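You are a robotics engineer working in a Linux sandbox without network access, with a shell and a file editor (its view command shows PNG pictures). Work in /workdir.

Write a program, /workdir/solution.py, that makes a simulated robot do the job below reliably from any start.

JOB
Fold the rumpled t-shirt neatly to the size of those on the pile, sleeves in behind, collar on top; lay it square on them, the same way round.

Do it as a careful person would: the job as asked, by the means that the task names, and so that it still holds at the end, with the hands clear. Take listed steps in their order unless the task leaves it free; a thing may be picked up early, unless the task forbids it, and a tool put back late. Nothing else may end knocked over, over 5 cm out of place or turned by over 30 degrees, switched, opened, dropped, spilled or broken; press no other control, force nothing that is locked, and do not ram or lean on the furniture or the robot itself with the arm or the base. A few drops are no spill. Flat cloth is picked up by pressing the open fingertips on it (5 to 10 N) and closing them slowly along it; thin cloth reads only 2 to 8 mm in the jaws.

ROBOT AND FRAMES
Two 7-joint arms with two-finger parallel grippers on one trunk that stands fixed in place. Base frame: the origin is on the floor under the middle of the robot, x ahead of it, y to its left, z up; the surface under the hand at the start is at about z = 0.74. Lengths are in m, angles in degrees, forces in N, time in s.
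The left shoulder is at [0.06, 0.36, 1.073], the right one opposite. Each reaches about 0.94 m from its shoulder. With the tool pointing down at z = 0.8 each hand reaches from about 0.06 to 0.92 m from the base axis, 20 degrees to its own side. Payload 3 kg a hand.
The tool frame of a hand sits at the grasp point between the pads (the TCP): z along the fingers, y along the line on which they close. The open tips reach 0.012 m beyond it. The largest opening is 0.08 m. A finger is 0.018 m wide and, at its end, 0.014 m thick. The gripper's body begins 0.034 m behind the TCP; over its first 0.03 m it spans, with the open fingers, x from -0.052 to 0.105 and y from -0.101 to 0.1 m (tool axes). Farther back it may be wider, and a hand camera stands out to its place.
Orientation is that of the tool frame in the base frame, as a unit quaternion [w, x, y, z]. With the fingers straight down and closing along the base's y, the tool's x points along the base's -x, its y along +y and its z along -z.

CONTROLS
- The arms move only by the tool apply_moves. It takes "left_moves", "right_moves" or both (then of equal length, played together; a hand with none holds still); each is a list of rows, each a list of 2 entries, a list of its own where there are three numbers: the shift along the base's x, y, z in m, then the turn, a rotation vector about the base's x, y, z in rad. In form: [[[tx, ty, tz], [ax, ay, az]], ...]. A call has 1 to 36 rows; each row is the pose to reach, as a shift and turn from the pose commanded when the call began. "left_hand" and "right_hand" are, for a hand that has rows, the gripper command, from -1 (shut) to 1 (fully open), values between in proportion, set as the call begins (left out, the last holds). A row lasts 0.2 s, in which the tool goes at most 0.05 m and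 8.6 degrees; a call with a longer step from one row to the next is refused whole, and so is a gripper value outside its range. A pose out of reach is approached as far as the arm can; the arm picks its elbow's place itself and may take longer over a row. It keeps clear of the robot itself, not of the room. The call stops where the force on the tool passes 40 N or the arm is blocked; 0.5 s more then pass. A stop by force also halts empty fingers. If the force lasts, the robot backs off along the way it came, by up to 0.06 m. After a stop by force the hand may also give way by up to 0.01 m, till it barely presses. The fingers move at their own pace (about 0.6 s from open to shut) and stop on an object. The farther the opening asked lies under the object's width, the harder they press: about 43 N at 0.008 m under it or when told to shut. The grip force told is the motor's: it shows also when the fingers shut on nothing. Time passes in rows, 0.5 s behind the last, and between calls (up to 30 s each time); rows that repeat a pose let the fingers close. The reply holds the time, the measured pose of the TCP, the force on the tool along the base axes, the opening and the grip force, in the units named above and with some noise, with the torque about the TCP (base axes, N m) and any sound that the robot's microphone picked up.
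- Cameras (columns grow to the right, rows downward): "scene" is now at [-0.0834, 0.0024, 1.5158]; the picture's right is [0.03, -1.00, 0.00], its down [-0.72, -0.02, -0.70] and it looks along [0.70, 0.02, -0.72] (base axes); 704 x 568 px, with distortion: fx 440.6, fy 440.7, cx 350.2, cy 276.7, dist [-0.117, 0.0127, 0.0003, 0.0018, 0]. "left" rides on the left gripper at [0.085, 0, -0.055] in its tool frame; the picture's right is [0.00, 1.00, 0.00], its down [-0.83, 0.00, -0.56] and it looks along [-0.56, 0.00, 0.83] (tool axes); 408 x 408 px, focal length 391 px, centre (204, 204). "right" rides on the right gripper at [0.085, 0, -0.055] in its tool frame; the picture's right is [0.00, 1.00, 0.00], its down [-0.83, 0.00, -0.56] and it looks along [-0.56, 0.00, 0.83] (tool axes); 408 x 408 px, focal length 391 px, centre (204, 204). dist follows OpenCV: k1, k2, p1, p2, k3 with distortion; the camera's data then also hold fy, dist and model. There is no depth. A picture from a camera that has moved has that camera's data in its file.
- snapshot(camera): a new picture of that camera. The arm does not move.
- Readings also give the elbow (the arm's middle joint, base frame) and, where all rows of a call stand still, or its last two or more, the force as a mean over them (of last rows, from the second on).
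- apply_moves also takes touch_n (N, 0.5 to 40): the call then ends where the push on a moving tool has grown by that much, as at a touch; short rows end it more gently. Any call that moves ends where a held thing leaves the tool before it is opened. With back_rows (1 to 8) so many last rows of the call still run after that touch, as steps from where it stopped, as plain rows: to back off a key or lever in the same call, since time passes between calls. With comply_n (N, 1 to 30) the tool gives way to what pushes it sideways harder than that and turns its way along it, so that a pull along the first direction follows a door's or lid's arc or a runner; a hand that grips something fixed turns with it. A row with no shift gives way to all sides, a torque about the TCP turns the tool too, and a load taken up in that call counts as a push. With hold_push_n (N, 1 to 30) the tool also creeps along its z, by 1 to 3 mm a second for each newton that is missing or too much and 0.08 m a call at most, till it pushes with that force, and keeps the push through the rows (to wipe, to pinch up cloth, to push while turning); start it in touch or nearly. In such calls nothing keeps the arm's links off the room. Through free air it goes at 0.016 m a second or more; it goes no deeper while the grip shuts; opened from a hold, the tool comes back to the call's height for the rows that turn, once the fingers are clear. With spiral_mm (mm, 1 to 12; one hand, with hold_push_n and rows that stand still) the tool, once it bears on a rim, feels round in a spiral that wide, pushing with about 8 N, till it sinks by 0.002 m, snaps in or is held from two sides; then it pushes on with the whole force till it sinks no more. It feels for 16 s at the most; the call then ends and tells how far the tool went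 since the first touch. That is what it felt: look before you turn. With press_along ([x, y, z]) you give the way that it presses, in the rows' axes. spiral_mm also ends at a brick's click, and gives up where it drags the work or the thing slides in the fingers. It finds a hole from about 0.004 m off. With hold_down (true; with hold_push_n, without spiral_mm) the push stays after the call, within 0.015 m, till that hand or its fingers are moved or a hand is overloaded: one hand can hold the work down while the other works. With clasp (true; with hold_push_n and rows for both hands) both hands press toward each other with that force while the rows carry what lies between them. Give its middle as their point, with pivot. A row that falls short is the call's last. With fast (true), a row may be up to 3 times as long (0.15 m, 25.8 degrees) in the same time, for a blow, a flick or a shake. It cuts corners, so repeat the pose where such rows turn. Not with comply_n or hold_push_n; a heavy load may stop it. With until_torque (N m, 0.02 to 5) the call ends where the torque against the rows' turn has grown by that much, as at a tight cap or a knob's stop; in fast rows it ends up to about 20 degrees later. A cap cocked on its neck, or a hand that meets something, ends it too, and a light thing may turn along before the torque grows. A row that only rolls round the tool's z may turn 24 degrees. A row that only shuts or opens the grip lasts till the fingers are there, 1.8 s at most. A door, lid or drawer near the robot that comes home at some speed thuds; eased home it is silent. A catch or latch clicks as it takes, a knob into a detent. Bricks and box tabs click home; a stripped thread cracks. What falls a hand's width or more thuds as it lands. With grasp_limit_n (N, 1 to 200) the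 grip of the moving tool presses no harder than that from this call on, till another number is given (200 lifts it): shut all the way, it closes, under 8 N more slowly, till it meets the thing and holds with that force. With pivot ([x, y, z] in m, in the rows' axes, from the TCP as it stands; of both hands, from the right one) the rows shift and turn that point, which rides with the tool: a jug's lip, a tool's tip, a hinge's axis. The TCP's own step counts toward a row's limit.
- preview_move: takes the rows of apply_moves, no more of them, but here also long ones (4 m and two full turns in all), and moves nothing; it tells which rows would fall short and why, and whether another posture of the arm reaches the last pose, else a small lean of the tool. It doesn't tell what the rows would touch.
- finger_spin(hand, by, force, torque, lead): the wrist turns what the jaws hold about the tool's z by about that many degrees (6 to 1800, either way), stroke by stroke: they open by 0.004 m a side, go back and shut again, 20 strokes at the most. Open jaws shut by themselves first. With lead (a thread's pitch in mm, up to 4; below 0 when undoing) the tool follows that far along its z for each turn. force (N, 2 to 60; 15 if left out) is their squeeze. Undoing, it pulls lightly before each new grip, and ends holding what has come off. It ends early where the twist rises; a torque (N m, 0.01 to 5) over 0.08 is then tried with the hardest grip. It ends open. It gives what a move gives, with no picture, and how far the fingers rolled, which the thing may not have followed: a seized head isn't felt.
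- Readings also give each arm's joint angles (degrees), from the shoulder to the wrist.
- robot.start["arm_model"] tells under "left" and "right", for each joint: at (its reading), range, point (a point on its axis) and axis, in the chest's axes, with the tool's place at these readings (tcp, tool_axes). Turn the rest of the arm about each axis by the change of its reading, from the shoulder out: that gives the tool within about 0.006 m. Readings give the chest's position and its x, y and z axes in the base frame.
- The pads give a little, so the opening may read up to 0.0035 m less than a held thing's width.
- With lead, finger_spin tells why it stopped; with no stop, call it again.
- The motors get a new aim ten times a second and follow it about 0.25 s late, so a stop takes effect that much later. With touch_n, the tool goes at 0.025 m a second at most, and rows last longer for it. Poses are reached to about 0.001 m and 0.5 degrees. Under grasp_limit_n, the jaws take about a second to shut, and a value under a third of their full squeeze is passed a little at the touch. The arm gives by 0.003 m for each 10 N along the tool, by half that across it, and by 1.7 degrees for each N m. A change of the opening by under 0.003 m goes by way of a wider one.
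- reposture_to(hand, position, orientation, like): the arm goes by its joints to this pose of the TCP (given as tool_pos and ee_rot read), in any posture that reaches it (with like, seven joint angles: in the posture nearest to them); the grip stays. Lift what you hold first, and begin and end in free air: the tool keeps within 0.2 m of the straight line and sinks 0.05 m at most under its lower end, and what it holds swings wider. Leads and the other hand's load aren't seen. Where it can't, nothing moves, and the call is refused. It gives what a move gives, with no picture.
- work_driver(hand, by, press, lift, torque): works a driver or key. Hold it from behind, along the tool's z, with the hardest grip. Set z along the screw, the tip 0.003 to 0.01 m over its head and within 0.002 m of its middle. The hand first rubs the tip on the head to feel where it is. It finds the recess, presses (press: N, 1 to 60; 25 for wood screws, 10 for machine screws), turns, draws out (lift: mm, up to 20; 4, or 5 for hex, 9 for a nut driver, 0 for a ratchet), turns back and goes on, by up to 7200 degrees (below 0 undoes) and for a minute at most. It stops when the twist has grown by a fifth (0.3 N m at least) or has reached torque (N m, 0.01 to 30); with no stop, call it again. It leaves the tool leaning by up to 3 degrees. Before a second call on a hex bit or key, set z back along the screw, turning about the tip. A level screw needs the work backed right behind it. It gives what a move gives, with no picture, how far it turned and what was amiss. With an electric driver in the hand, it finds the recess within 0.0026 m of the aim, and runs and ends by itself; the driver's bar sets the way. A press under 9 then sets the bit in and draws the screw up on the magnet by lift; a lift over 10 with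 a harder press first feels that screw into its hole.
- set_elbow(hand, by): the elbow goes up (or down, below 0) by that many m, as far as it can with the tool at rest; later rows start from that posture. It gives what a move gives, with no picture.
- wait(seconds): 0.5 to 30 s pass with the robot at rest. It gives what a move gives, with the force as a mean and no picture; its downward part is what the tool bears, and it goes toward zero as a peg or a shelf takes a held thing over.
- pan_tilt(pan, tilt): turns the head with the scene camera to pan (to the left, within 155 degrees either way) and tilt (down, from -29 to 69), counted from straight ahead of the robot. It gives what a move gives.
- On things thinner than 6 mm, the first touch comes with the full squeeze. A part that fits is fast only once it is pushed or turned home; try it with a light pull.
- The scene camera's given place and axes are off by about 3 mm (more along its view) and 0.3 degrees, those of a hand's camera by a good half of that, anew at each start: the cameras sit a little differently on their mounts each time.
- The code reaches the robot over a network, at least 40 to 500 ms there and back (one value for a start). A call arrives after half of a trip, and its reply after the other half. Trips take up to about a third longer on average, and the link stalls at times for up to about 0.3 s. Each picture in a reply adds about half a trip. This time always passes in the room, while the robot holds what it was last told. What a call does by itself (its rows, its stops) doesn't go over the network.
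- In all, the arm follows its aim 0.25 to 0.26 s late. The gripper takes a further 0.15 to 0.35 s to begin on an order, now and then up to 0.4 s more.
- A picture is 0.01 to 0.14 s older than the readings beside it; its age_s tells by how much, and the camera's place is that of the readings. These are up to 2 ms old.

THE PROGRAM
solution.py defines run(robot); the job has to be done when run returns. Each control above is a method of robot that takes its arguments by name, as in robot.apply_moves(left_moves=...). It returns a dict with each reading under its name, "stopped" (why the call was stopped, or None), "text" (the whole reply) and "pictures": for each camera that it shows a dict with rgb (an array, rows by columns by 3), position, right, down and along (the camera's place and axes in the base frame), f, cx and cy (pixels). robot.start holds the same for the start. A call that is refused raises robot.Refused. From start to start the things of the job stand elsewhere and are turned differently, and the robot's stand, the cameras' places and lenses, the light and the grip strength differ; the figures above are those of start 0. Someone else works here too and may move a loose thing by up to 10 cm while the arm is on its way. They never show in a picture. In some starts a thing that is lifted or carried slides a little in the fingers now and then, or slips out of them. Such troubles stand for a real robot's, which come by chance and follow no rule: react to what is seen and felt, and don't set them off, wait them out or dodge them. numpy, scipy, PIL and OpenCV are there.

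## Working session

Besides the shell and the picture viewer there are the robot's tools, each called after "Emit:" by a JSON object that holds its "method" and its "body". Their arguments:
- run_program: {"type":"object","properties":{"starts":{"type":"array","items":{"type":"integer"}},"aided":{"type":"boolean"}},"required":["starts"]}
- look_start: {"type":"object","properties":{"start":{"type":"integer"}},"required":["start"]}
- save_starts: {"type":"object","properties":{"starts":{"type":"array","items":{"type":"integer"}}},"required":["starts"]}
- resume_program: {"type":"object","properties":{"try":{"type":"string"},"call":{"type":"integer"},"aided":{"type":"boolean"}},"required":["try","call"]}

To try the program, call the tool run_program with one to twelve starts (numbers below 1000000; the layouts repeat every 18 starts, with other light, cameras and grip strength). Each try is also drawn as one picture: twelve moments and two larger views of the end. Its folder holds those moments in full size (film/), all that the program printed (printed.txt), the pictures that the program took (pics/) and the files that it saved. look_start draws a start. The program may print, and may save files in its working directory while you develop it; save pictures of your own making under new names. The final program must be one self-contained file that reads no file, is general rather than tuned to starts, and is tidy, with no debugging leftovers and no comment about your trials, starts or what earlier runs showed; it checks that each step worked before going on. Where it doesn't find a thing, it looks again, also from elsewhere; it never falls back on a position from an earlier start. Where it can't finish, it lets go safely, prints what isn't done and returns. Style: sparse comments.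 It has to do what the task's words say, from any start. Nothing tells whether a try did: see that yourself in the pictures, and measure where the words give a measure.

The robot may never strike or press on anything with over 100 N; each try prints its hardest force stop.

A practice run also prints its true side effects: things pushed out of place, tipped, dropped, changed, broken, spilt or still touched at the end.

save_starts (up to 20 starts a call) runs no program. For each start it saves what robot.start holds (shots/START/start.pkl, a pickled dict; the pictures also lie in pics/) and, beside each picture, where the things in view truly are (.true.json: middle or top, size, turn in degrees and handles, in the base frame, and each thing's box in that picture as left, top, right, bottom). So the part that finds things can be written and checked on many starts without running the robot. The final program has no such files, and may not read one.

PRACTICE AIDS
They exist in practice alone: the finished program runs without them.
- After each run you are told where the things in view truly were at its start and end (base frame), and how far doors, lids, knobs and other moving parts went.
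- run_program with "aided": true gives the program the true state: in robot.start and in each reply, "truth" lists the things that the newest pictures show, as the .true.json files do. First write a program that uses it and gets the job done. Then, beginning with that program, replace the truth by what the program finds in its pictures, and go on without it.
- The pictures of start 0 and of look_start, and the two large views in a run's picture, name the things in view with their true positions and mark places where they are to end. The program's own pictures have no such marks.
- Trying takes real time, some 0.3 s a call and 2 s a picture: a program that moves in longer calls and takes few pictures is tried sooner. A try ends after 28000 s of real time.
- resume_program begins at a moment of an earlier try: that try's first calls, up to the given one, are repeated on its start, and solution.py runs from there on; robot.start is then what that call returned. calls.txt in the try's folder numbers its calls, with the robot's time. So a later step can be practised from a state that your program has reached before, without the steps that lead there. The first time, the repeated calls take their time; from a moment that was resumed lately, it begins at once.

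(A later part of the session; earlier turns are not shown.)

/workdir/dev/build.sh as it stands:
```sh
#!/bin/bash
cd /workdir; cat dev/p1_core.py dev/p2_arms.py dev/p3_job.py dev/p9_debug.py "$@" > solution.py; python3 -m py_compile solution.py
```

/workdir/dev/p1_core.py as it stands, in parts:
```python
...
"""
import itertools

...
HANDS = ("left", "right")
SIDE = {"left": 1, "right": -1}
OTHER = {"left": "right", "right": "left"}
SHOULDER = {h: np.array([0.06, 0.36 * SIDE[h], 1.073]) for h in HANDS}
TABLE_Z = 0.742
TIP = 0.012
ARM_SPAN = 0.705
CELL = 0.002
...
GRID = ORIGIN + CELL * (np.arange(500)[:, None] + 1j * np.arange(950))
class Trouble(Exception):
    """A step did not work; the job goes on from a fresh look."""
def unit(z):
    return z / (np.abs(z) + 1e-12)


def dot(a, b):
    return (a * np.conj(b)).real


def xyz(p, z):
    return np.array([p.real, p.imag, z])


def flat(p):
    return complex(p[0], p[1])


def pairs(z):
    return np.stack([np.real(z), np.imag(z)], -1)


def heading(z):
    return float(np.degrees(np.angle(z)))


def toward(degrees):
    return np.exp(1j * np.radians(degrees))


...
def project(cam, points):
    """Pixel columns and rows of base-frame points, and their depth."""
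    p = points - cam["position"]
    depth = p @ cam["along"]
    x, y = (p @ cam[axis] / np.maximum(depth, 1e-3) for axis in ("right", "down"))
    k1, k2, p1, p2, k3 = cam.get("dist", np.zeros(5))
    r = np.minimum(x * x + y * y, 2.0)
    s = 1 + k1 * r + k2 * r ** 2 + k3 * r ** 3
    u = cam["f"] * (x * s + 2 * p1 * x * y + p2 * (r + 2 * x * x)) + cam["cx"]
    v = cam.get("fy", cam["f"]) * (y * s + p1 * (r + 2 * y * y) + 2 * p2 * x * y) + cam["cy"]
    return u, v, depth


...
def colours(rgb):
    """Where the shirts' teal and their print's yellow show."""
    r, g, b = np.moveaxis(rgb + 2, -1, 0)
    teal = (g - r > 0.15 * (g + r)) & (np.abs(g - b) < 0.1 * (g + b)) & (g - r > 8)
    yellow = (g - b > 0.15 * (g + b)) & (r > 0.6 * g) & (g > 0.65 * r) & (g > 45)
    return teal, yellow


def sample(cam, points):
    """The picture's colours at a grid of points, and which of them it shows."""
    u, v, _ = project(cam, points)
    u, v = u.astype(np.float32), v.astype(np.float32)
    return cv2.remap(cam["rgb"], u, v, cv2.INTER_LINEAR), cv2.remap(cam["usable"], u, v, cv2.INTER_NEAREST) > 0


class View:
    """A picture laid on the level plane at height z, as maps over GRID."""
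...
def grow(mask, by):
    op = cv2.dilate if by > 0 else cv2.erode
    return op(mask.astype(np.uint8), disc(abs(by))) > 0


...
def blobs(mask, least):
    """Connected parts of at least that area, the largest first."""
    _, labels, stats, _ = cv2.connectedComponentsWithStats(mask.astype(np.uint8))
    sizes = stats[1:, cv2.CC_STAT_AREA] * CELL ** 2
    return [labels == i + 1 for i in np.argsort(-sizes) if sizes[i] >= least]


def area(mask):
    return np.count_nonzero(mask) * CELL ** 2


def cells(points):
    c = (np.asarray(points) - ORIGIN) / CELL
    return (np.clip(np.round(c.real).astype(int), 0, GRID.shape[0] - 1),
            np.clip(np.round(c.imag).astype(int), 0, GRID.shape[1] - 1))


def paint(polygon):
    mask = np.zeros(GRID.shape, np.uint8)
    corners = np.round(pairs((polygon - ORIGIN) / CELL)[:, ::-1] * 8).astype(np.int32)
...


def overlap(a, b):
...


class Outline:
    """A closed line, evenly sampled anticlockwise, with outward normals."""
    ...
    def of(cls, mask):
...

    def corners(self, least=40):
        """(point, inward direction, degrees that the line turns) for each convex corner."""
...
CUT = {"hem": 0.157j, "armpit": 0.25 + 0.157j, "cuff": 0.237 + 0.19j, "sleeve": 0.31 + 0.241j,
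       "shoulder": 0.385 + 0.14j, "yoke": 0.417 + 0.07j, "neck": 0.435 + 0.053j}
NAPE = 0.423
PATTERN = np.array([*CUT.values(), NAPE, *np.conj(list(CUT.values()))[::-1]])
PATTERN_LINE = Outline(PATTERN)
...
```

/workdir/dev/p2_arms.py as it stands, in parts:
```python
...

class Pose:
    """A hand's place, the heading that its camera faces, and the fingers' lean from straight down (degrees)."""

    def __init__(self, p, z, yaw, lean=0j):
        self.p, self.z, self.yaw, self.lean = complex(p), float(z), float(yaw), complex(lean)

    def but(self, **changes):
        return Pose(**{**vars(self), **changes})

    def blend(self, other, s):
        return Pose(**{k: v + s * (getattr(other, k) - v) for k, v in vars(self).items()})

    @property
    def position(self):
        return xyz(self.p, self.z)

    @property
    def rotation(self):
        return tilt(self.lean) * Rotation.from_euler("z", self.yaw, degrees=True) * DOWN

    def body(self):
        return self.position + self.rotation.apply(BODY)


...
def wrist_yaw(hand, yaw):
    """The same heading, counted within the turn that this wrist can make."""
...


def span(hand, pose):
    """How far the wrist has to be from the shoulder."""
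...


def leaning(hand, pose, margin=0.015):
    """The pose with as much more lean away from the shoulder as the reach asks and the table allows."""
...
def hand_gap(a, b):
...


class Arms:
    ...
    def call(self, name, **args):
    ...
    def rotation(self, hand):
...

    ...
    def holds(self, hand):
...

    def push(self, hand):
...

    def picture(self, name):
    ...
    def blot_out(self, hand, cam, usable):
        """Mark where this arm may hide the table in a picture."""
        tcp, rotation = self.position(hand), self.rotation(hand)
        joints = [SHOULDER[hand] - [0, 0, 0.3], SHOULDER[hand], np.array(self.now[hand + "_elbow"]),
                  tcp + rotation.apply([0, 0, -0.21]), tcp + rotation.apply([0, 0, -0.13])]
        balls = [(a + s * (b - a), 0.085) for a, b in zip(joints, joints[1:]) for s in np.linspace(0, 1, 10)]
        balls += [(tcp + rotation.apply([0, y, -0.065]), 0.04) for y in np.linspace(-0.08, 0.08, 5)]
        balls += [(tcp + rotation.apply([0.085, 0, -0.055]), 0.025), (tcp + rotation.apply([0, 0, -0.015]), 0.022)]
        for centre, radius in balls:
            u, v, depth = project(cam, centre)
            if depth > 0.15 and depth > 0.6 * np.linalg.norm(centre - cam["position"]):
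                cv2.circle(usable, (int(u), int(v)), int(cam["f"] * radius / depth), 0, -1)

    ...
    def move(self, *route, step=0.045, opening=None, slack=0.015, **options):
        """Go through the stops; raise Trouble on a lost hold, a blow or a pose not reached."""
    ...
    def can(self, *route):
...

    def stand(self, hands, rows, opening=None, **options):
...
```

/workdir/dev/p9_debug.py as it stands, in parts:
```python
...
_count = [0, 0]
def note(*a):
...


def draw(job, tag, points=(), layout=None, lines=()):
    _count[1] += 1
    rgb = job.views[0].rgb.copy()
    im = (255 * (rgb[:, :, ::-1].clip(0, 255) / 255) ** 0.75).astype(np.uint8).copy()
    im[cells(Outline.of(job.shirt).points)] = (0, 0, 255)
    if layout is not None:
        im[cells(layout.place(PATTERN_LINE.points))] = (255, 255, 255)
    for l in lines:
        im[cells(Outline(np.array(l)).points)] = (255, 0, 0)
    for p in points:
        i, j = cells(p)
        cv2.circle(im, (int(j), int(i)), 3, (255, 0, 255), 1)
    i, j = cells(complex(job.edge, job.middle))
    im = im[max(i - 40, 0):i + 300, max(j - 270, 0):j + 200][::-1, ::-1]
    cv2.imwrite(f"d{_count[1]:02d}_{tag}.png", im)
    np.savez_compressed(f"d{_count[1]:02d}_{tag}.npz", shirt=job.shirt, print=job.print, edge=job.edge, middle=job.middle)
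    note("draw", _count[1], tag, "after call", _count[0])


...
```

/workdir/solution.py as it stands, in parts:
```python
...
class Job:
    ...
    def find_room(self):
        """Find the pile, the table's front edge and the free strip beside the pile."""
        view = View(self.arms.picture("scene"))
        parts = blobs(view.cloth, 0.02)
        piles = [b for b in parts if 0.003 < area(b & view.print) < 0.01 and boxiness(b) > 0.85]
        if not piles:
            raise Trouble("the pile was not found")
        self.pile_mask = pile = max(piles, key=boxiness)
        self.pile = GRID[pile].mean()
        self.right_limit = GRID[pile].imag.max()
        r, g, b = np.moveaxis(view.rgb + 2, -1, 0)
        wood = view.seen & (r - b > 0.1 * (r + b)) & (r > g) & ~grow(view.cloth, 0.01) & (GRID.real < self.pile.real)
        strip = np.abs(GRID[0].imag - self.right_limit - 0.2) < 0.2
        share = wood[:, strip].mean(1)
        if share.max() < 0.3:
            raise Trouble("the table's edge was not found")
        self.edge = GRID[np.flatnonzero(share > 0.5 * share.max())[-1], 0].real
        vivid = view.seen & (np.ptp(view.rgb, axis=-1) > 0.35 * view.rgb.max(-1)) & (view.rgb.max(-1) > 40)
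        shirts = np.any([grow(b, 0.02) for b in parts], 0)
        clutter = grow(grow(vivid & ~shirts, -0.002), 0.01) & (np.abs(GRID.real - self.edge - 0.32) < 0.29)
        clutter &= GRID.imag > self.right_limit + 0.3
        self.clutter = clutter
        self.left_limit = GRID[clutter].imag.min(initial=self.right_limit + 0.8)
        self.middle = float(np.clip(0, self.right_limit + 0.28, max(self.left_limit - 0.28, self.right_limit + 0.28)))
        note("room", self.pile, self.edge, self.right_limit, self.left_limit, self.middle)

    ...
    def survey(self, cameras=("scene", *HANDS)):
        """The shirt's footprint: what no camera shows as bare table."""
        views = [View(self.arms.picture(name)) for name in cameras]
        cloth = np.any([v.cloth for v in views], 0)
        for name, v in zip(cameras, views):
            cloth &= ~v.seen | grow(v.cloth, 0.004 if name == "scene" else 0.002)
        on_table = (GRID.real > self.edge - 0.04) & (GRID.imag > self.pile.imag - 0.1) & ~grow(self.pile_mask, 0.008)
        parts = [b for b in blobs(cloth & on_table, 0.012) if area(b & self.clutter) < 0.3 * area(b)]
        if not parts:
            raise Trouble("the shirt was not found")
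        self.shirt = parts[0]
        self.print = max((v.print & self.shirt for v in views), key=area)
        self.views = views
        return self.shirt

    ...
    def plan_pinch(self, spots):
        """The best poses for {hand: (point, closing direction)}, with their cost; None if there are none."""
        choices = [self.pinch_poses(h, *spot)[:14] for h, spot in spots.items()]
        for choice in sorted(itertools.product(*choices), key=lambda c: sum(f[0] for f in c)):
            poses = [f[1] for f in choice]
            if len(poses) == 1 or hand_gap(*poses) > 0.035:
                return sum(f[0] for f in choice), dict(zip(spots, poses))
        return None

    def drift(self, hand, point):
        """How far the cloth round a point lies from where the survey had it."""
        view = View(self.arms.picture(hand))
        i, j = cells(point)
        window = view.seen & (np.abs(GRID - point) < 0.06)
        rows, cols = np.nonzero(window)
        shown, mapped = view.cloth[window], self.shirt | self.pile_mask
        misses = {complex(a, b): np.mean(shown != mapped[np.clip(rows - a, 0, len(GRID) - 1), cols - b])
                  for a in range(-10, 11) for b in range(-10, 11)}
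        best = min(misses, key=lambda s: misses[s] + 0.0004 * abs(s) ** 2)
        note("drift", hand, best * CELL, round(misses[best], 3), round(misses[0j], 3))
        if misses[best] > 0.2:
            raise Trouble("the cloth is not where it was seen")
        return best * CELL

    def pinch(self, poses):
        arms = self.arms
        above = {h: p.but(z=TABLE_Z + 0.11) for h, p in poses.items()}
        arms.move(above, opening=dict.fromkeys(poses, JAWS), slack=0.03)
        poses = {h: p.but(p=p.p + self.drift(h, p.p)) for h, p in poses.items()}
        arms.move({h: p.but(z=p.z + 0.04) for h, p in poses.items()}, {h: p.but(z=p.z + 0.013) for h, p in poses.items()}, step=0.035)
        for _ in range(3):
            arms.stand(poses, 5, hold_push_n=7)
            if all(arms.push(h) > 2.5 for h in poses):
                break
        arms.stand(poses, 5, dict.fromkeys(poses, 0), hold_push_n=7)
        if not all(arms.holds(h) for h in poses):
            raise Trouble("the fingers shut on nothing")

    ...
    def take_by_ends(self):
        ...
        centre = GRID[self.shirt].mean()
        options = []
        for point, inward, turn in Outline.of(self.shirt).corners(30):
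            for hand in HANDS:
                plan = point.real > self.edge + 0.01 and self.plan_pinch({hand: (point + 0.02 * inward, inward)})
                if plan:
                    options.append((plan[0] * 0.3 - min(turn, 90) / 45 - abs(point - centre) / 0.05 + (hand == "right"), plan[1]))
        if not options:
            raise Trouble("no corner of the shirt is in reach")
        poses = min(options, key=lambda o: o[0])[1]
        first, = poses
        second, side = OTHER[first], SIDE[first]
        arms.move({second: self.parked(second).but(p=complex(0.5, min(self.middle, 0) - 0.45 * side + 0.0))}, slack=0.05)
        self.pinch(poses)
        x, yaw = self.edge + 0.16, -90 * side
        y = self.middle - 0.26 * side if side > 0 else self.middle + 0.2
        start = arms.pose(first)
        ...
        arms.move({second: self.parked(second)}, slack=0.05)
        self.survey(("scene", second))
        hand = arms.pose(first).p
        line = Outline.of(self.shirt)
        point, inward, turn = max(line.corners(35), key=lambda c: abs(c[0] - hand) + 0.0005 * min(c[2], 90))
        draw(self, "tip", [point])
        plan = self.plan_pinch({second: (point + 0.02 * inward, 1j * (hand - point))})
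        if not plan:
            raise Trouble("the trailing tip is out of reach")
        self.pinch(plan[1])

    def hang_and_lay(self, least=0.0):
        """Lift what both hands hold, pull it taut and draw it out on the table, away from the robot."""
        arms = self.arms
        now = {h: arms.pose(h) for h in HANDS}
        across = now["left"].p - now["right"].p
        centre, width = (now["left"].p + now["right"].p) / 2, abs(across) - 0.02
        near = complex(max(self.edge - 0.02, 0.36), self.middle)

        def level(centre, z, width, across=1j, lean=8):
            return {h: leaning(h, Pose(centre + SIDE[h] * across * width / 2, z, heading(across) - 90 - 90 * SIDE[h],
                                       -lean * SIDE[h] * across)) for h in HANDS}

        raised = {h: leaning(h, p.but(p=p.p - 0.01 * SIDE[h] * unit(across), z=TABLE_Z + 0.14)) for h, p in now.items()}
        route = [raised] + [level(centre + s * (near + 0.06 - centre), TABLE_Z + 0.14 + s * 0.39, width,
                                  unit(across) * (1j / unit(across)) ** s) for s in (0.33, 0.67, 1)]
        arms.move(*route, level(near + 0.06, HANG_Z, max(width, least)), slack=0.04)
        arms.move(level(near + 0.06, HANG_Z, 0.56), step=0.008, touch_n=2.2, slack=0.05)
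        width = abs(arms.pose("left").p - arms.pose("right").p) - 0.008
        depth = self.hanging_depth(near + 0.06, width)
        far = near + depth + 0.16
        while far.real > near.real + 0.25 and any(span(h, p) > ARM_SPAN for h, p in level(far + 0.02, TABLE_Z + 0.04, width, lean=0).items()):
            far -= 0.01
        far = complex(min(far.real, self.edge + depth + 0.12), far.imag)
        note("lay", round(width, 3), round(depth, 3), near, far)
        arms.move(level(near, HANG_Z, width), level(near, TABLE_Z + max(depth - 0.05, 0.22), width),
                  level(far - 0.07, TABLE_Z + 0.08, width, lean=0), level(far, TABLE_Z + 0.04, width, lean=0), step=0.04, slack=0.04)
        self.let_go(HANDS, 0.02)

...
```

View /workdir/pics/a.png

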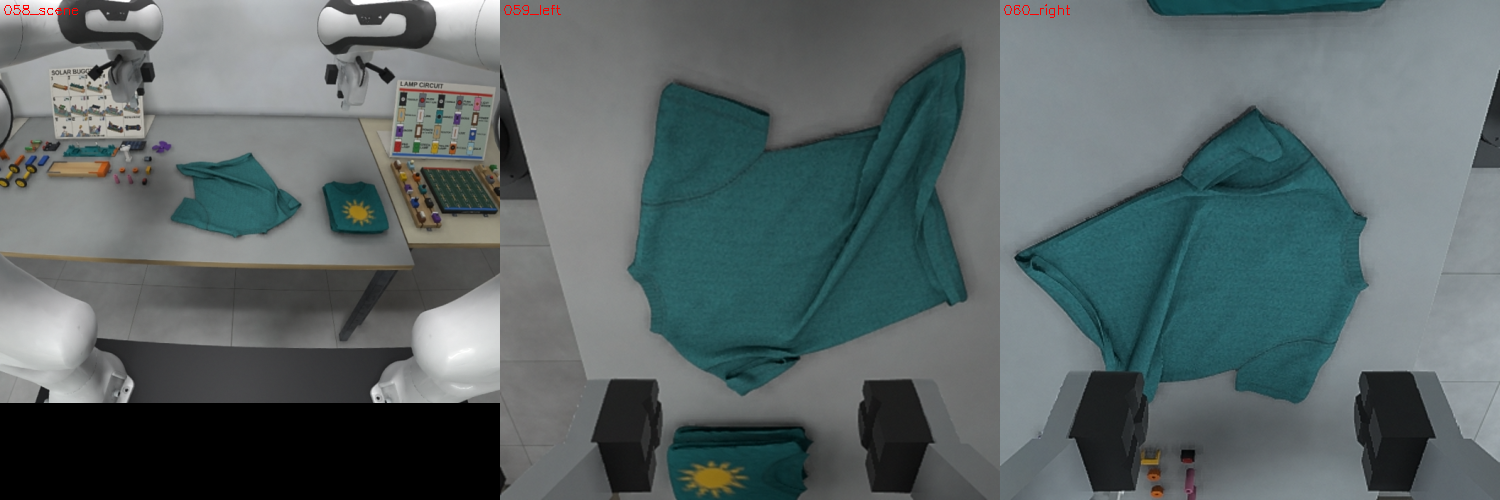

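```bash
cd /workdir; python3 - <<'E'
p='dev/p1_core.py'; s=open(p).read()
a=s.index('PATTERN = ')
s=s[:a]+'''LENGTH = CUT["neck"].real
CHEST = 0.29


def mirrored(z, side):
    return z if side > 0 else np.conj(z)


class Shape:
    """The shirt's outline in its own axes, lying flat or with parts folded in."""

    def __init__(self, points):
        self.points, self.line = points, Outline(points)
        self.centre = self.line.points.mean()
        self.tree = cKDTree(np.hstack([pairs(self.line.points), 0.03 * pairs(self.line.normals)]))

    def folded(self, outward, at):
        kept = []
        for a, b in zip(self.points, np.roll(self.points, -1)):
            da, db = dot(a, outward) - at, dot(b, outward) - at
            if da <= 0:
                kept.append(a)
            if da * db < 0:
                kept.append(a + (b - a) * da / (da - db))
        return Shape(np.array(kept))

    def sides_in(self, half_width, sides=(1, -1)):
        return functools.reduce(lambda shape, side: shape.folded(1j * side, half_width), sides, self)


FLAT = Shape(np.array([*CUT.values(), NAPE, *np.conj(list(CUT.values()))[::-1]]))
BODY_PANEL = FLAT.sides_in(CUT["hem"].imag)


class Layout:
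    """A shape set on the table so that it explains as much as it can of an outline."""

    def __init__(self, mask, shape=FLAT, roughly=None):
        self.mask, self.shape, self.line = mask, shape, Outline.of(mask)
        fits = [self.refine(*guess) for guess in self.guesses(roughly)]
        self.score, self.origin, self.axis = max(fits, key=lambda f: f[0])
        self.match = overlap(mask, paint(self.place(shape.points)))
        self.corners = self.line.corners()

    def place(self, z):
        return self.origin + self.axis * z

    def local(self, z):
        return (z - self.origin) / self.axis

    def guesses(self, roughly):
        p, n = self.line.points[::2], self.line.normals[::2]
        q, m = self.shape.line.points[::2] - self.shape.centre, self.shape.line.normals[::2]
        centre, found = p.mean(), []
        for axis in toward(np.arange(0, 360, 6)):
            if roughly is None or dot(axis, roughly) > 0.75:
                i, j = np.nonzero(dot(n[:, None], m * axis) > 0.98)
                votes = (p[i] - q[j] * axis - centre) / 0.01
                hist = np.histogram2d(votes.real, votes.imag, 61, [[-30.5, 30.5]] * 2)[0]
                hist = ndimage.gaussian_filter(hist, 0.9)
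                a, b = np.unravel_index(hist.argmax(), hist.shape)
                found.append((hist.max(), centre + 0.01 * complex(a - 30, b - 30) - self.shape.centre * axis, axis))
        return [f[1:] for f in sorted(found, key=lambda f: -f[0])[:24]]

    def matches(self, origin, axis):
        z = (self.line.points[::2] - origin) / axis
        gap, j = self.shape.tree.query(np.hstack([pairs(z), 0.03 * pairs(self.line.normals[::2] / axis)]))
        return z, self.shape.line.points[j], self.shape.line.normals[j], gap

    def refine(self, origin, axis):
        centre = self.shape.centre
        for width in (0.025, 0.02, 0.015, 0.012, 0.01, 0.01):
            z, q, m, gap = self.matches(origin, axis)
            w = np.exp(-0.5 * (gap / width) ** 2)
            rows = np.stack([m.real, m.imag, dot(1j * (q - centre), m)], 1)
            step = np.linalg.solve(rows.T @ (rows * w[:, None]) + np.diag([0.5, 0.5, 0.02]), rows.T @ (w * dot(z - q, m)))
            origin += axis * (complex(step[0], step[1]) - 1j * centre * step[2])
            axis *= np.exp(1j * step[2])
        ring = pairs(self.shape.points).astype(np.float32)
        beyond = np.array([cv2.pointPolygonTest(ring, (c.real, c.imag), True) for c in z]) < -0.02
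        return 2 * Outline.STEP * (w.sum() - 0.5 * beyond.sum()), origin, axis

    def corner(self, name, side, within=0.03):
        """The outline's corner at that point of the pattern, if it shows."""
        z, points = mirrored(CUT[name], side), FLAT.points
        i = int(np.argmin(np.abs(points - z)))
        inward = self.axis * unit(unit(points[i - 1] - z) + unit(points[(i + 1) % len(points)] - z))
        near = [c[0] for c in self.corners if abs(c[0] - self.place(z)) < within and dot(c[1], inward) > 0.75]
        return min(near, key=lambda c: abs(c - self.place(z)), default=None)

    def rim(self, z, outward):
        """Where the cloth ends, going from a point in a direction, both in the shirt's axes."""
        ray = self.place(z + outward * np.arange(0, 0.5, 0.001))
        return ray[max(np.argmin(self.mask[cells(ray)]) - 1, 0)]

    def covers(self, shape):
        region = paint(self.place(shape.points))
        return area(region & grow(self.mask, 0.006)) / area(region)

    def excess(self, by=0.012):
        return area(self.mask & ~grow(paint(self.place(self.shape.points)), by))
'''
s=s.replace('import itertools','import functools\nimport itertools')
open(p,'w').write(s)

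p='dev/p9_debug.py'; s=open(p).read()
s=s.replace('layout.place(PATTERN_LINE.points)','layout.place(layout.shape.line.points)')
s=s.replace('''def draw(job''','''import os as _os, random as _random
_rng = _random.Random(_os.urandom(8))
_picks = {}


def pick(name, *values):
    if name not in _picks:
        _picks[name] = _rng.choice(values)
        note("pick", name, _picks[name])
    return _picks[name]


def peek(job, tag, *cameras):
    for name in cameras or ("scene",):
        cam = job.arms.call("snapshot", camera=name)["pictures"][name]
        _count[1] += 1
        im = cam["rgb"][:, :, ::-1]
        if name == "scene":
            u, v, _ = project(cam, np.array([job.edge + 0.2, job.middle - 0.08, 0.85]))
            u, v = int(np.clip(u, 170, 704 - 170)), int(np.clip(v, 135, 568 - 135))
            im = im[v - 135:v + 135, u - 170:u + 170]
        cv2.imwrite(f"d{_count[1]:02d}_{tag}_{name}.png", (255 * (im / 255) ** 0.7).astype(np.uint8))


def draw(job''')
s=s.replace('''    rgb = job.views[0].rgb.copy()
''','''    rgb = job.views[0].rgb.copy()
    for v in job.views[1:]:
        if area(v.seen & job.shirt) > 0.93 * area(job.shirt):
            rgb[v.seen] = v.rgb[v.seen]
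''')
s=s.replace("im[cells(Outline.of(job.shirt).points)] = (0, 0, 255)","im[cells(Outline.of(job.shirt).points[::2])] = (0, 0, 255)")
s=s.replace("im[max(i - 40, 0):i + 300, max(j - 270, 0):j + 200]","im[max(i - 30, 0):i + 290, max(j - 225, 0):j + 175]")
open(p,'w').write(s)
E
cat > dev/p3_job.py <<'E'


# ---------------------------------------------------------------- the work place

JAWS = 0.042
BITE = 0.02
HANG_Z = TABLE_Z + 0.53


def boxiness(mask):
    (_, _), (a, b), _ = cv2.minAreaRect(np.argwhere(mask).astype(np.float32))
    return np.count_nonzero(mask) / max(a * b, 1)


class Box:
    """The rectangle round a folded shirt; its axis points from the fold to the collar."""

    def __init__(self, mask, roughly):
        line = Outline.of(mask)
        self.axis = roughly
        for width in (0.5, 0.8, 0.9):
            turn = (line.normals / self.axis) ** 4
            self.axis *= np.exp(0.25j * np.angle(turn[turn.real > 2 * width - 1].sum()))
        z = line.points / self.axis
        n = line.normals / self.axis
        right, left = (np.median(z.imag[side * n.imag > 0.9]) for side in (-1, 1))
        fold = np.median(z.real[n.real < -0.9])
        self.fold = self.axis * complex(fold, (left + right) / 2)
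        self.width, self.length = left - right, z.real.max() - fold
        self.centre = self.fold + self.axis * self.length / 2


class Bench:
    """What the cameras tell of the table, and the hands' basic moves on it."""

    def __init__(self, robot):
        self.arms = Arms(robot)

    def find_room(self):
        """Find the pile, the table's front edge and the free strip beside the pile."""
        view = View(self.arms.picture("scene"))
        parts = blobs(view.cloth, 0.02)
        piles = [b for b in parts if 0.003 < area(b & view.print) < 0.01 and boxiness(b) > 0.85]
        if not piles:
            raise Trouble("the pile was not found")
        self.pile_mask = pile = max(piles, key=boxiness)
        centre = GRID[pile].mean()
        self.right_limit = GRID[pile].imag.max()
        r, g, b = np.moveaxis(view.rgb + 2, -1, 0)
        wood = view.seen & (r - b > 0.1 * (r + b)) & (r > g) & ~grow(view.cloth, 0.01) & (GRID.real < centre.real)
        strip = np.abs(GRID[0].imag - self.right_limit - 0.2) < 0.2
        share = wood[:, strip].mean(1)
        if share.max() < 0.3:
            raise Trouble("the table's edge was not found")
        self.edge = GRID[np.flatnonzero(share > 0.5 * share.max())[-1], 0].real
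        vivid = view.seen & (np.ptp(view.rgb, axis=-1) > 0.35 * view.rgb.max(-1)) & (view.rgb.max(-1) > 40)
        shirts = np.any([grow(b, 0.02) for b in parts], 0)
        clutter = grow(grow(vivid & ~shirts, -0.002), 0.01) & (np.abs(GRID.real - self.edge - 0.32) < 0.29)
        self.clutter = clutter & (GRID.imag > self.right_limit + 0.3)
        self.middle = max(0.0, self.right_limit + 0.28)
        self.pile_at = centre
        note("room", centre, self.edge, self.right_limit, self.middle)

    def look_down(self, hand, point, z, slant=0.0):
        """A close picture from the hand's camera, from straight above or at a slant."""
        yaw = -90 * SIDE[hand]
        pose = Pose(0, 0, yaw, (27 - slant) * toward(yaw))
        tcp = xyz(point, z) - pose.rotation.apply(CAMERA + 0.42 * SIGHT)
        self.arms.move({hand: leaning(hand, pose.but(p=flat(tcp), z=tcp[2]))}, slack=0.08)
        return self.arms.picture(hand)

    def top_shirt(self, cam, z):
        view = View(cam, z)
        parts = [b for b in blobs(view.cloth, 0.02) if b[cells(self.pile_at)] and area(b & view.print) > 0.002]
        if not parts:
            raise Trouble("the pile was not found")
        return parts[0], GRID[parts[0] & view.print].mean()

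    def measure_pile(self):
        """Its height from two views of the print, then its outline at that height."""
        hand = min(HANDS, key=lambda h: abs(self.pile_at - flat(SHOULDER[h])))
        z = TABLE_Z + 0.04
        cams = [self.look_down(hand, self.pile_at, z, slant) for slant in (27, 0)]
        suns = [self.top_shirt(cam, z)[1] for cam in cams]
        slopes = [(flat(cam["position"]) - sun) / (cam["position"][2] - z) for cam, sun in zip(cams, suns)]
        self.pile_z = z + dot(suns[0] - suns[1], slopes[1] - slopes[0]) / abs(slopes[1] - slopes[0]) ** 2
        self.pile_top, self.sun = self.top_shirt(cams[1], self.pile_z)
        self.pile = Box(self.pile_top, unit(GRID[self.pile_top].mean() - self.sun))
        self.pile_at = self.pile.centre
        note("pile", self.pile_z, self.pile.centre, heading(self.pile.axis), self.pile.width, self.pile.length, self.sun)
        self.park([hand])

    def parked(self, hand):
        return leaning(hand, Pose(complex(self.edge + 0.23, self.middle + 0.26 * SIDE[hand]), 1.14, -90 * SIDE[hand]))

    def park(self, hands=HANDS):
        now = {h: self.arms.pose(h) for h in hands}
        raised = {h: leaning(h, p.but(z=max(p.z, TABLE_Z + 0.15))) for h, p in now.items()}
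        self.arms.move(raised, {h: self.parked(h) for h in hands}, opening=dict.fromkeys(hands, JAWS), slack=0.05)

    def survey(self, cameras=("scene", *HANDS)):
        """The shirt's footprint: what no camera shows as bare table."""
        views = [View(self.arms.picture(name)) for name in cameras]
        cloth = np.any([v.cloth for v in views], 0)
        for name, v in zip(cameras, views):
            cloth &= ~v.seen | grow(v.cloth, 0.006 if name == "scene" else 0.002)
        on_table = (GRID.real > self.edge - 0.04) & (GRID.imag > self.pile_at.imag - 0.1) & ~grow(self.pile_mask, 0.008)
        parts = [b for b in blobs(cloth & on_table, 0.012) if area(b & self.clutter) < 0.3 * area(b)]
        if not parts:
            raise Trouble("the shirt was not found")
        self.shirt = parts[0]
        self.print = max((v.print & self.shirt for v in views), key=area)
        self.views = views
        return self.shirt

    def pinch_poses(self, hand, point, closing, play):
        """(cost, pose) for the ways in which this hand can set both fingertips round a point."""
        found = []
        for off, flip, lean in itertools.product(np.arange(-play, play + 1, 15), (0, 180), (0, 7, 14, -10, -20, -30)):
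            yaw = wrist_yaw(hand, heading(closing) + 90 + off + flip)
            pose = Pose(point, TABLE_Z + TIP, yaw, lean * toward(yaw))
            twist = abs(yaw - heading(point - flat(SHOULDER[hand])) + 45 * SIDE[hand])
            low = pose.body()[pose.body()[:, 2] < self.pile_z + 0.008]
            if twist < 150 and span(hand, pose.but(z=pose.z + 0.03)) < ARM_SPAN and not self.pile_mask[cells(low[:, 0] + 1j * low[:, 1])].any():
                found.append((abs(off) / 20 + abs(lean) / 30 + max(0, twist - 60) / 90, pose))
        return sorted(found, key=lambda f: f[0])

    def plan_pinch(self, spots, play=30):
        """The best poses for {hand: (point, closing direction)}, with their cost; None if there are none."""
        if min(point.real for point, _ in spots.values()) < self.edge + 0.01:
            return None
        choices = [self.pinch_poses(h, *spot, play)[:14] for h, spot in spots.items()]
        for choice in sorted(itertools.product(*choices), key=lambda c: sum(f[0] for f in c)):
            poses = [f[1] for f in choice]
            if len(poses) == 1 or hand_gap(*poses) > 0.035:
                return sum(f[0] for f in choice), dict(zip(spots, poses))
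        return None

    def plan_pair(self, a, b, body):
        """Plans to pinch two points so that the cloth toward body ends up beyond the hands, then before them."""
        if dot(body - a, -1j * (a - b)) < 0:
            a, b = b, a
        closing = 1j * unit(a - b)
        plans = []
        for left, right in ((a, b), (b, a)):
            plan = unit(left - right).imag > -0.35 and self.plan_pinch({"left": (left, closing), "right": (right, closing)})
            plans.append(plan and (plan[0] + 1 - unit(left - right).imag, plan[1]))
        return plans

    def best_plan(self, plans):
        for plan in sorted(filter(None, plans), key=lambda plan: plan[0]):
            if self.arms.can({h: p.but(z=TABLE_Z + 0.11) for h, p in plan[1].items()}, plan[1]):
                return plan
            note("preview refused", {h: vars(p) for h, p in plan[1].items()})
        return None

    def drift(self, hand, point):
        """How far the cloth round a point lies from where the survey had it."""
        view = View(self.arms.picture(hand))
        window = view.seen & (np.abs(GRID - point) < 0.06)
        rows, cols = np.nonzero(window)
        shown, mapped = view.cloth[window], self.shirt | self.pile_mask
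        misses = {complex(a, b): np.mean(shown != mapped[np.clip(rows - a, 0, len(GRID) - 1), cols - b])
                  for a in range(-10, 11) for b in range(-10, 11)}
        best = min(misses, key=lambda s: misses[s] + 0.0004 * abs(s) ** 2)
        note("drift", hand, best * CELL, round(misses[best], 3), round(misses[0j], 3))
        if misses[best] > 0.2:
            raise Trouble("the cloth is not where it was seen")
        return best * CELL

    def pinch(self, poses):
        arms = self.arms
        above = {h: leaning(h, p.but(z=TABLE_Z + 0.11), 0) for h, p in poses.items()}
        arms.move({h: leaning(h, p.but(z=TABLE_Z + 0.2)) for h, p in above.items()}, above, opening=dict.fromkeys(poses, JAWS), slack=0.03)
        poses = {h: p.but(p=p.p + self.drift(h, p.p)) for h, p in poses.items()}
        arms.move({h: p.but(z=p.z + 0.04) for h, p in poses.items()}, {h: p.but(z=p.z + 0.013) for h, p in poses.items()}, step=0.035)
        for _ in range(3):
            arms.stand(poses, 6, hold_push_n=6)
            if all(arms.push(h) > 2.5 for h in poses):
                break
        arms.stand(poses, 5, dict.fromkeys(poses, 0), hold_push_n=6)
        if not all(arms.holds(h) for h in poses):
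            raise Trouble("the fingers shut on nothing")

    def let_go(self, hands, sweep=0j):
        """Open, brush the held edge down in the direction of sweep, and rise."""
        arms = self.arms
        arms.stand(hands, 2, dict.fromkeys(hands, JAWS))
        swept = {h: leaning(h, arms.pose(h).but(p=arms.pose(h).p + sweep), 0) for h in hands}
        arms.move(swept, {h: leaning(h, p.but(z=p.z + 0.07), 0) for h, p in swept.items()}, step=0.02, slack=0.05)
        peek(self, "letgo", *hands)


# ---------------------------------------------------------------- the job

class Job(Bench):
    def trail(self, hand):
        """Hang the shirt from one hand and trail it out across the free strip."""
        side, x = SIDE[hand], self.edge + 0.16
        y, yaw = self.middle - (0.26 if side > 0 else -0.2), -90 * side
        start = self.arms.pose(hand)
        route = [start.but(z=max(start.z, TABLE_Z + 0.2)), Pose(complex(x, y), HANG_Z + 0.05, yaw),
                 Pose(complex(x, y + 0.04 * side), HANG_Z - 0.08, yaw), Pose(complex(x, y + 0.52 * side), TABLE_Z + 0.12, yaw)]
        self.arms.move(*[{hand: leaning(hand, p)} for p in route], slack=0.06)

    def stand_aside(self, hand):
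        aside = self.parked(hand).but(p=complex(0.5, min(self.middle, 0) + 0.45 * SIDE[hand]))
        self.arms.move({hand: aside}, opening={hand: JAWS}, slack=0.05)

    def take_corner(self):
        centre = GRID[self.shirt].mean()
        plans = []
        for (point, inward, turn), hand in itertools.product(Outline.of(self.shirt).corners(30), HANDS):
            plan = self.plan_pinch({hand: (point + 0.02 * inward, inward)}, 75)
            plans.append(plan and (plan[0] * 0.3 - min(turn, 90) / 45 - abs(point - centre) / 0.05 + (hand == "right"), plan[1]))
        if not any(plans):
            raise Trouble("no corner of the shirt is in reach")
        poses = min(filter(None, plans), key=lambda plan: plan[0])[1]
        hand, = poses
        self.stand_aside(OTHER[hand])
        self.pinch(poses)
        return hand

    def take_tip(self, hand):
        """Pinch the end of the shirt that trails farthest from the other hand."""
        self.arms.move({hand: self.parked(hand)}, slack=0.05)
        self.survey(("scene", hand))
        held = self.arms.pose(OTHER[hand]).p
        point, inward, _ = max(Outline.of(self.shirt).corners(35), key=lambda c: abs(c[0] - held) + 0.0005 * min(c[2], 90))
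        draw(self, "tip", [point])
        plan = self.plan_pinch({hand: (point + 0.018 * inward, 1j * (held - point))}, 75)
        if not plan:
            raise Trouble("the trailing tip is out of reach")
        self.pinch(plan[1])

    def hang_and_lay(self, taut=None, depth=None):
        """Lift what both hands hold, pull it taut and draw it out on the table, away from the robot."""
        arms = self.arms
        now = {h: arms.pose(h) for h in HANDS}
        across = now["left"].p - now["right"].p
        centre, width = (now["left"].p + now["right"].p) / 2, abs(across) - 0.015
        near = complex(max(self.edge - 0.02, 0.36), self.middle)
        spot, top = near + 0.1, HANG_Z if depth is None else TABLE_Z + depth + 0.07

        def level(centre, z, width, across=1j, lean=8):
            return {h: leaning(h, Pose(centre + SIDE[h] * across * width / 2, z, heading(across) - 90 - 90 * SIDE[h],
                                       -lean * SIDE[h] * across)) for h in HANDS}

        raised = {h: leaning(h, p.but(p=p.p - 0.007 * SIDE[h] * unit(across), z=TABLE_Z + 0.14)) for h, p in now.items()}
        route = [raised] + [level(centre + s * (spot - centre), TABLE_Z + 0.14 + s * (top - TABLE_Z - 0.14), width,
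                                  unit(across) * (1j / unit(across)) ** s) for s in (0.33, 0.67, 1)]
        arms.move(*route, slack=0.04)
        if arms.move(level(spot, top, taut or 0.56), step=0.008, touch_n=2.0, slack=0.05):
            width = abs(arms.pose("left").p - arms.pose("right").p)
        else:
            width = abs(arms.pose("left").p - arms.pose("right").p) - 0.008
        peek(self, "hang")
        depth = depth or self.hanging_depth(spot)
        far = complex(max(min(near.real + depth + 0.14, self.edge + depth + 0.1), near.real + depth + 0.04), near.imag)
        while far.real > near.real + 0.25 and any(span(h, p) > ARM_SPAN for h, p in level(far + 0.03, TABLE_Z + 0.03, width, lean=0).items()):
            far -= 0.01
        note("lay", round(width, 3), round(depth, 3), near, far)
        arms.move(level(near, top, width), level(near, TABLE_Z + max(depth - 0.04, 0.2), width),
                  level(far - 0.08, TABLE_Z + 0.07, width, lean=0), level(far, TABLE_Z + 0.022, width, lean=0), step=0.04, slack=0.04)
        self.let_go(HANDS, 0.035)

    def hanging_depth(self, centre):
        ys, zs = np.meshgrid(centre.imag + np.arange(-0.2, 0.2, CELL), np.arange(HANG_Z, TABLE_Z, -CELL))
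        rgb, seen = sample(self.arms.picture("scene"), np.dstack([np.full_like(ys, centre.real), ys, zs]))
        parts = blobs(colours(rgb)[0] & seen, 0.01)
        return CELL * np.flatnonzero(parts[0].any(1))[-1] if parts else LENGTH

    def edge_plans(self, layout):
        """Plans to take the shirt by a side or by the hem, as far as their corners show."""
        plans, body, face_up = [], layout.place(FLAT.centre), area(self.print) > 0.002
        hem = {side: layout.corner("hem", side) for side in (1, -1)}
        for side in (1, -1):
            top = layout.corner("sleeve", side)
            if top is None and layout.covers(BODY_PANEL) > 0.95:
                top = layout.rim(mirrored(0.25 + 0.15j, side), 1) - 0.006 * layout.axis
            if hem[side] is not None and top is not None:
                along, inward = unit(top - hem[side]), unit(body - (top + hem[side]) / 2)
                ends = hem[side] + 0.016 * along + 0.003 * inward, top - 0.006 * along + 0.012 * inward
                for flips, plan in zip((True, False), self.plan_pair(*ends, body)):
                    plans.append(plan and (plan[0] + (flips == face_up), plan[1], abs(ends[0] - ends[1]) + 0.004, 0.45))
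        if None not in hem.values() and layout.covers(BODY_PANEL) < 0.95:
            along = unit(hem[1] - hem[-1])
            ends = [hem[side] - 0.016 * side * along + 0.003 * layout.axis for side in (1, -1)]
            plans += [plan and (plan[0] + 1, plan[1], 0.288, 0.43) for plan in self.plan_pair(*ends, body)]
        return plans

    def crease_plans(self, layout):
        """Plans to take the shirt, lying flat and face up, on the line of a side fold."""
        if layout.covers(BODY_PANEL) < 0.96 or layout.excess() > 0.003 or area(self.print) < 0.0035:
            return []
        plans = []
        for side in (1, -1):
            start = complex(0.2, side * (self.pile.width / 2 + 0.002))
            ends = layout.rim(start, -1) + 0.014 * layout.axis, layout.rim(start, 1) - 0.016 * layout.axis
            plan = self.plan_pair(*ends, layout.place(FLAT.centre))[0]
            plans.append(plan and (*plan, abs(ends[0] - ends[1]) + 0.003, side))
        return plans

    def spread_or_start(self):
        """One step toward a flat shirt; once it is flat, the first side fold. Gives the side that was folded."""
        self.park()
        layout = Layout(self.survey())
        note("layout", layout.score, layout.match, layout.covers(BODY_PANEL), layout.excess(), area(self.print))
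        draw(self, "survey", [c[0] for c in layout.corners], layout)
        plan = self.best_plan(self.crease_plans(layout))
        if plan:
            note("STEP crease", plan[0], plan[2:])
            self.pinch(plan[1])
            self.hang_and_lay(plan[2], CUT["sleeve"].imag + self.pile.width / 2)
            return plan[3]
        plan = layout.score > 0.5 and self.best_plan(self.edge_plans(layout))
        if plan:
            note("STEP edge", plan[0], plan[2:])
            self.pinch(plan[1])
            self.hang_and_lay(*plan[2:])
        else:
            note("STEP ends")
            hand = self.take_corner()
            self.trail(hand)
            self.take_tip(OTHER[hand])
            self.hang_and_lay()
        return None

    def check(self, shapes, roughly=None, tag=""):
        self.park()
        self.survey()
        layout = max((Layout(self.shirt, shape, roughly) for shape in shapes), key=lambda f: f.match)
        note("check", tag, layout.score, layout.match, layout.covers(layout.shape), layout.excess(), area(self.print), heading(layout.axis),
             [round(abs(layout.rim(x, 1j) - layout.rim(x, -1j)), 3) for x in (0.03, 0.1, 0.2, 0.3, 0.37)])
        draw(self, tag, [], layout)
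        if layout.match < 0.75:
            raise Trouble("the fold did not come out as meant")
        return layout

    def turn_over(self, crease, inward, height, lean=0.0, gain=0.0):
        """Carry the held edge over a crease and lay it down on the other side."""
        arms = self.arms
        now = {h: arms.pose(h) for h in HANDS if arms.holds(h)}
        route = []
        for angle in np.radians(np.arange(20, 181, 20)):
            stop = {}
            for hand, pose in now.items():
                out = dot(crease - pose.p, inward)
                s = (1 - np.cos(angle)) / 2
                rise = min(0.8 * (out - BITE), height) * np.sin(angle) ** 0.7 + 0.014 * s
                stop[hand] = leaning(hand, pose.but(p=pose.p + inward * s * (2 * out - BITE + gain), z=pose.z + rise,
                                                    lean=pose.lean * (1 - s) - lean * s * inward))
            route.append(stop)
        arms.move(*route[:5], step=0.03, slack=0.02)
        peek(self, "mid")
        arms.move(*route[5:], step=0.03, slack=0.02)
        peek(self, "end")
        self.let_go(list(now), 0.03 * inward)

    def fold_other_side(self):
        half = self.pile.width / 2
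        shapes = {side: FLAT.sides_in(half, [-side]) for side in (1, -1)}
        layout = self.check(shapes.values(), tag="oneside")
        side = 1 if layout.shape is shapes[1] else -1
        inward = -1j * side * layout.axis
        hem = layout.rim(layout.local(layout.rim(0.1 + 0.14j * side, -1)).real + 0.016, 1j * side)
        sleeve = layout.corner("sleeve", side, 0.05)
        if sleeve is None:
            sleeve = layout.rim(CUT["sleeve"].real, 1j * side)
        plan = self.best_plan(self.plan_pair(hem + 0.002 * inward, sleeve + 0.01 * inward, layout.place(FLAT.centre)))
        if not plan:
            raise Trouble("the second side is out of reach")
        far = np.mean([layout.rim(x, -1j * side) for x in (0.08, 0.16, 0.24, 0.32)])
        self.pinch(plan[1])
        peek(self, "pinched")
        self.turn_over(far - self.pile.width * inward, inward, 0.09, pick("lean2", 0, 18))
        return layout.axis

    def fold_in_half(self, axis):
        strip = FLAT.sides_in(self.pile.width / 2)
        layout = self.check([strip], axis, "strip")
        end = pick("half", -1, -1, 1)
        middle = (layout.rim(0.2 + 0.15 * end, 1j) + layout.rim(0.2 + 0.15 * end, -1j)) / 2
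        point = layout.rim(layout.local(middle), end) - pick("inset", 0.003, 0.01) * end * layout.axis
        plan = self.best_plan([self.plan_pinch({h: (point, layout.axis)}, 15) for h in HANDS])
        if not plan:
            raise Trouble("the hem is out of reach")
        hand, = plan[1]
        self.stand_aside(OTHER[hand])
        self.pinch(plan[1])
        self.turn_over(layout.place(LENGTH - self.pile.length + 0.004), -end * layout.axis, pick("height", 0.045, 0.08))
        return -end * layout.axis

    def carry(self, axis):
        self.park()
        box = Box(self.survey(), axis)
        face_up = area(self.print) > 0.002
        note("package", box.width, box.length, heading(box.axis), area(self.shirt), area(self.print))
        draw(self, "package", [box.fold, box.centre])
        for h in HANDS:
            peek(self, "package", h)
        plans = []
        for hand in HANDS:
            over = leaning(hand, Pose(self.pile.fold + (self.pile.length + 0.03) * self.pile.axis, self.pile_z + 0.27, 0))
            if span(hand, over) < ARM_SPAN:
                plans.append(self.plan_pinch({hand: (box.fold + pick("cinset", 0.003, 0.012) * box.axis, box.axis)}, 15))
        plan = self.best_plan(plans)
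        if not plan:
            raise Trouble("the folded shirt is out of reach")
        (hand, _), = plan[1].items()
        self.stand_aside(OTHER[hand])
        self.pinch(plan[1])
        peek(self, "taken", "scene", hand)
        start, pile = self.arms.pose(hand), self.pile
        hang = box.length - BITE + TIP
        yaw = wrist_yaw(hand, start.yaw + heading(pile.axis / box.axis * (1 if face_up else -1)))
        lift = [start.but(p=start.p + box.axis * hang * (1 - np.cos(a)) * 0.8, z=start.z + hang * np.sin(a), lean=0) for a in np.radians((20, 45, 70, 90))]
        lift.append(lift[-1].but(z=self.pile_z + hang + 0.04))
        self.arms.move(*[{hand: leaning(hand, p)} for p in lift], step=0.03, slack=0.03)
        peek(self, "lifted")
        self.arms.move({hand: leaning(hand, Pose(pile.fold + pile.axis * (hang + 0.02), self.pile_z + hang + 0.04, yaw))}, step=0.03, slack=0.03)
        peek(self, "over")
        rest = pile.fold + pile.axis * 0.012
        lay = [Pose(rest + pile.axis * (hang + 0.01) * s, self.pile_z + 0.024 + (hang - 0.024) * h, yaw)
               for s, h in ((1, 1), (0.85, 0.85), (0.5, 0.5), (0.2, 0.18), (0, 0))]
        self.arms.move(*[{hand: leaning(hand, p)} for p in lay], step=0.025, slack=0.02)
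        peek(self, "laid")
        self.let_go([hand], -0.03 * pile.axis)
        self.park([hand])
        cam = self.look_down(hand, pile.centre, self.pile_z + 0.02)
        peek(self, "final", hand, "scene")
        top, sun = self.top_shirt(cam, self.pile_z + 0.015)
        done = Box(top, pile.axis)
        note("FINAL", (sun - self.sun) / pile.axis, done.width, done.length, heading(done.axis / pile.axis), area(top & ~grow(self.pile_top, 0.01)))

    def put_down(self):
        """Lay whatever the hands still hold on the free strip."""
        held = [h for h in HANDS if self.arms.holds(h)]
        if len(held) == 1 and self.arms.pose(held[0]).z > TABLE_Z + 0.15:
            self.stand_aside(OTHER[held[0]])
            self.trail(held[0])
        if held:
            self.arms.move({h: self.arms.pose(h).but(z=min(self.arms.pose(h).z, TABLE_Z + 0.07)) for h in held}, slack=0.1)
            self.let_go(held)


def run(robot):
    job = Job(robot)
    job.find_room()
    job.park()
    job.measure_pile()
    for _ in range(6):
        try:
            if job.spread_or_start():
                job.carry(job.fold_in_half(job.fold_other_side()))
                return
        except Trouble as why:
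            note("TROUBLE", why)
            peek(job, "trouble")
            job.put_down()
            if job.arms.now["clock"] > 170:
                return
E
python3 - <<'E'
p='/workdir/dev/p2_arms.py'; s=open(p).read()
s=s.replace('''

class Pose:''','''CAMERA = np.array([0.085, 0, -0.055])
SIGHT = np.array([-0.454, 0, 0.891])


class Pose:''',1).replace("rotation.apply([0.085, 0, -0.055])","rotation.apply(CAMERA)")
open(p,'w').write(s)
E
dev/build.sh; python3 -m pyflakes solution.py 2>/dev/null | head; sed -n 1,12p dev/p2_arms.py
```

```text
# ---------------------------------------------------------------- arms

DOWN = Rotation.from_quat([0, 1, 0, 0])
BODY = np.array([[x, y, z] for x in np.linspace(-0.052, 0.105, 9) for y in np.linspace(-0.101, 0.101, 11)
                 for z in (-0.034, -0.064, -0.1)])
CAMERA = np.array([0.085, 0, -0.055])
SIGHT = np.array([-0.454, 0, 0.891])


class Pose:
```

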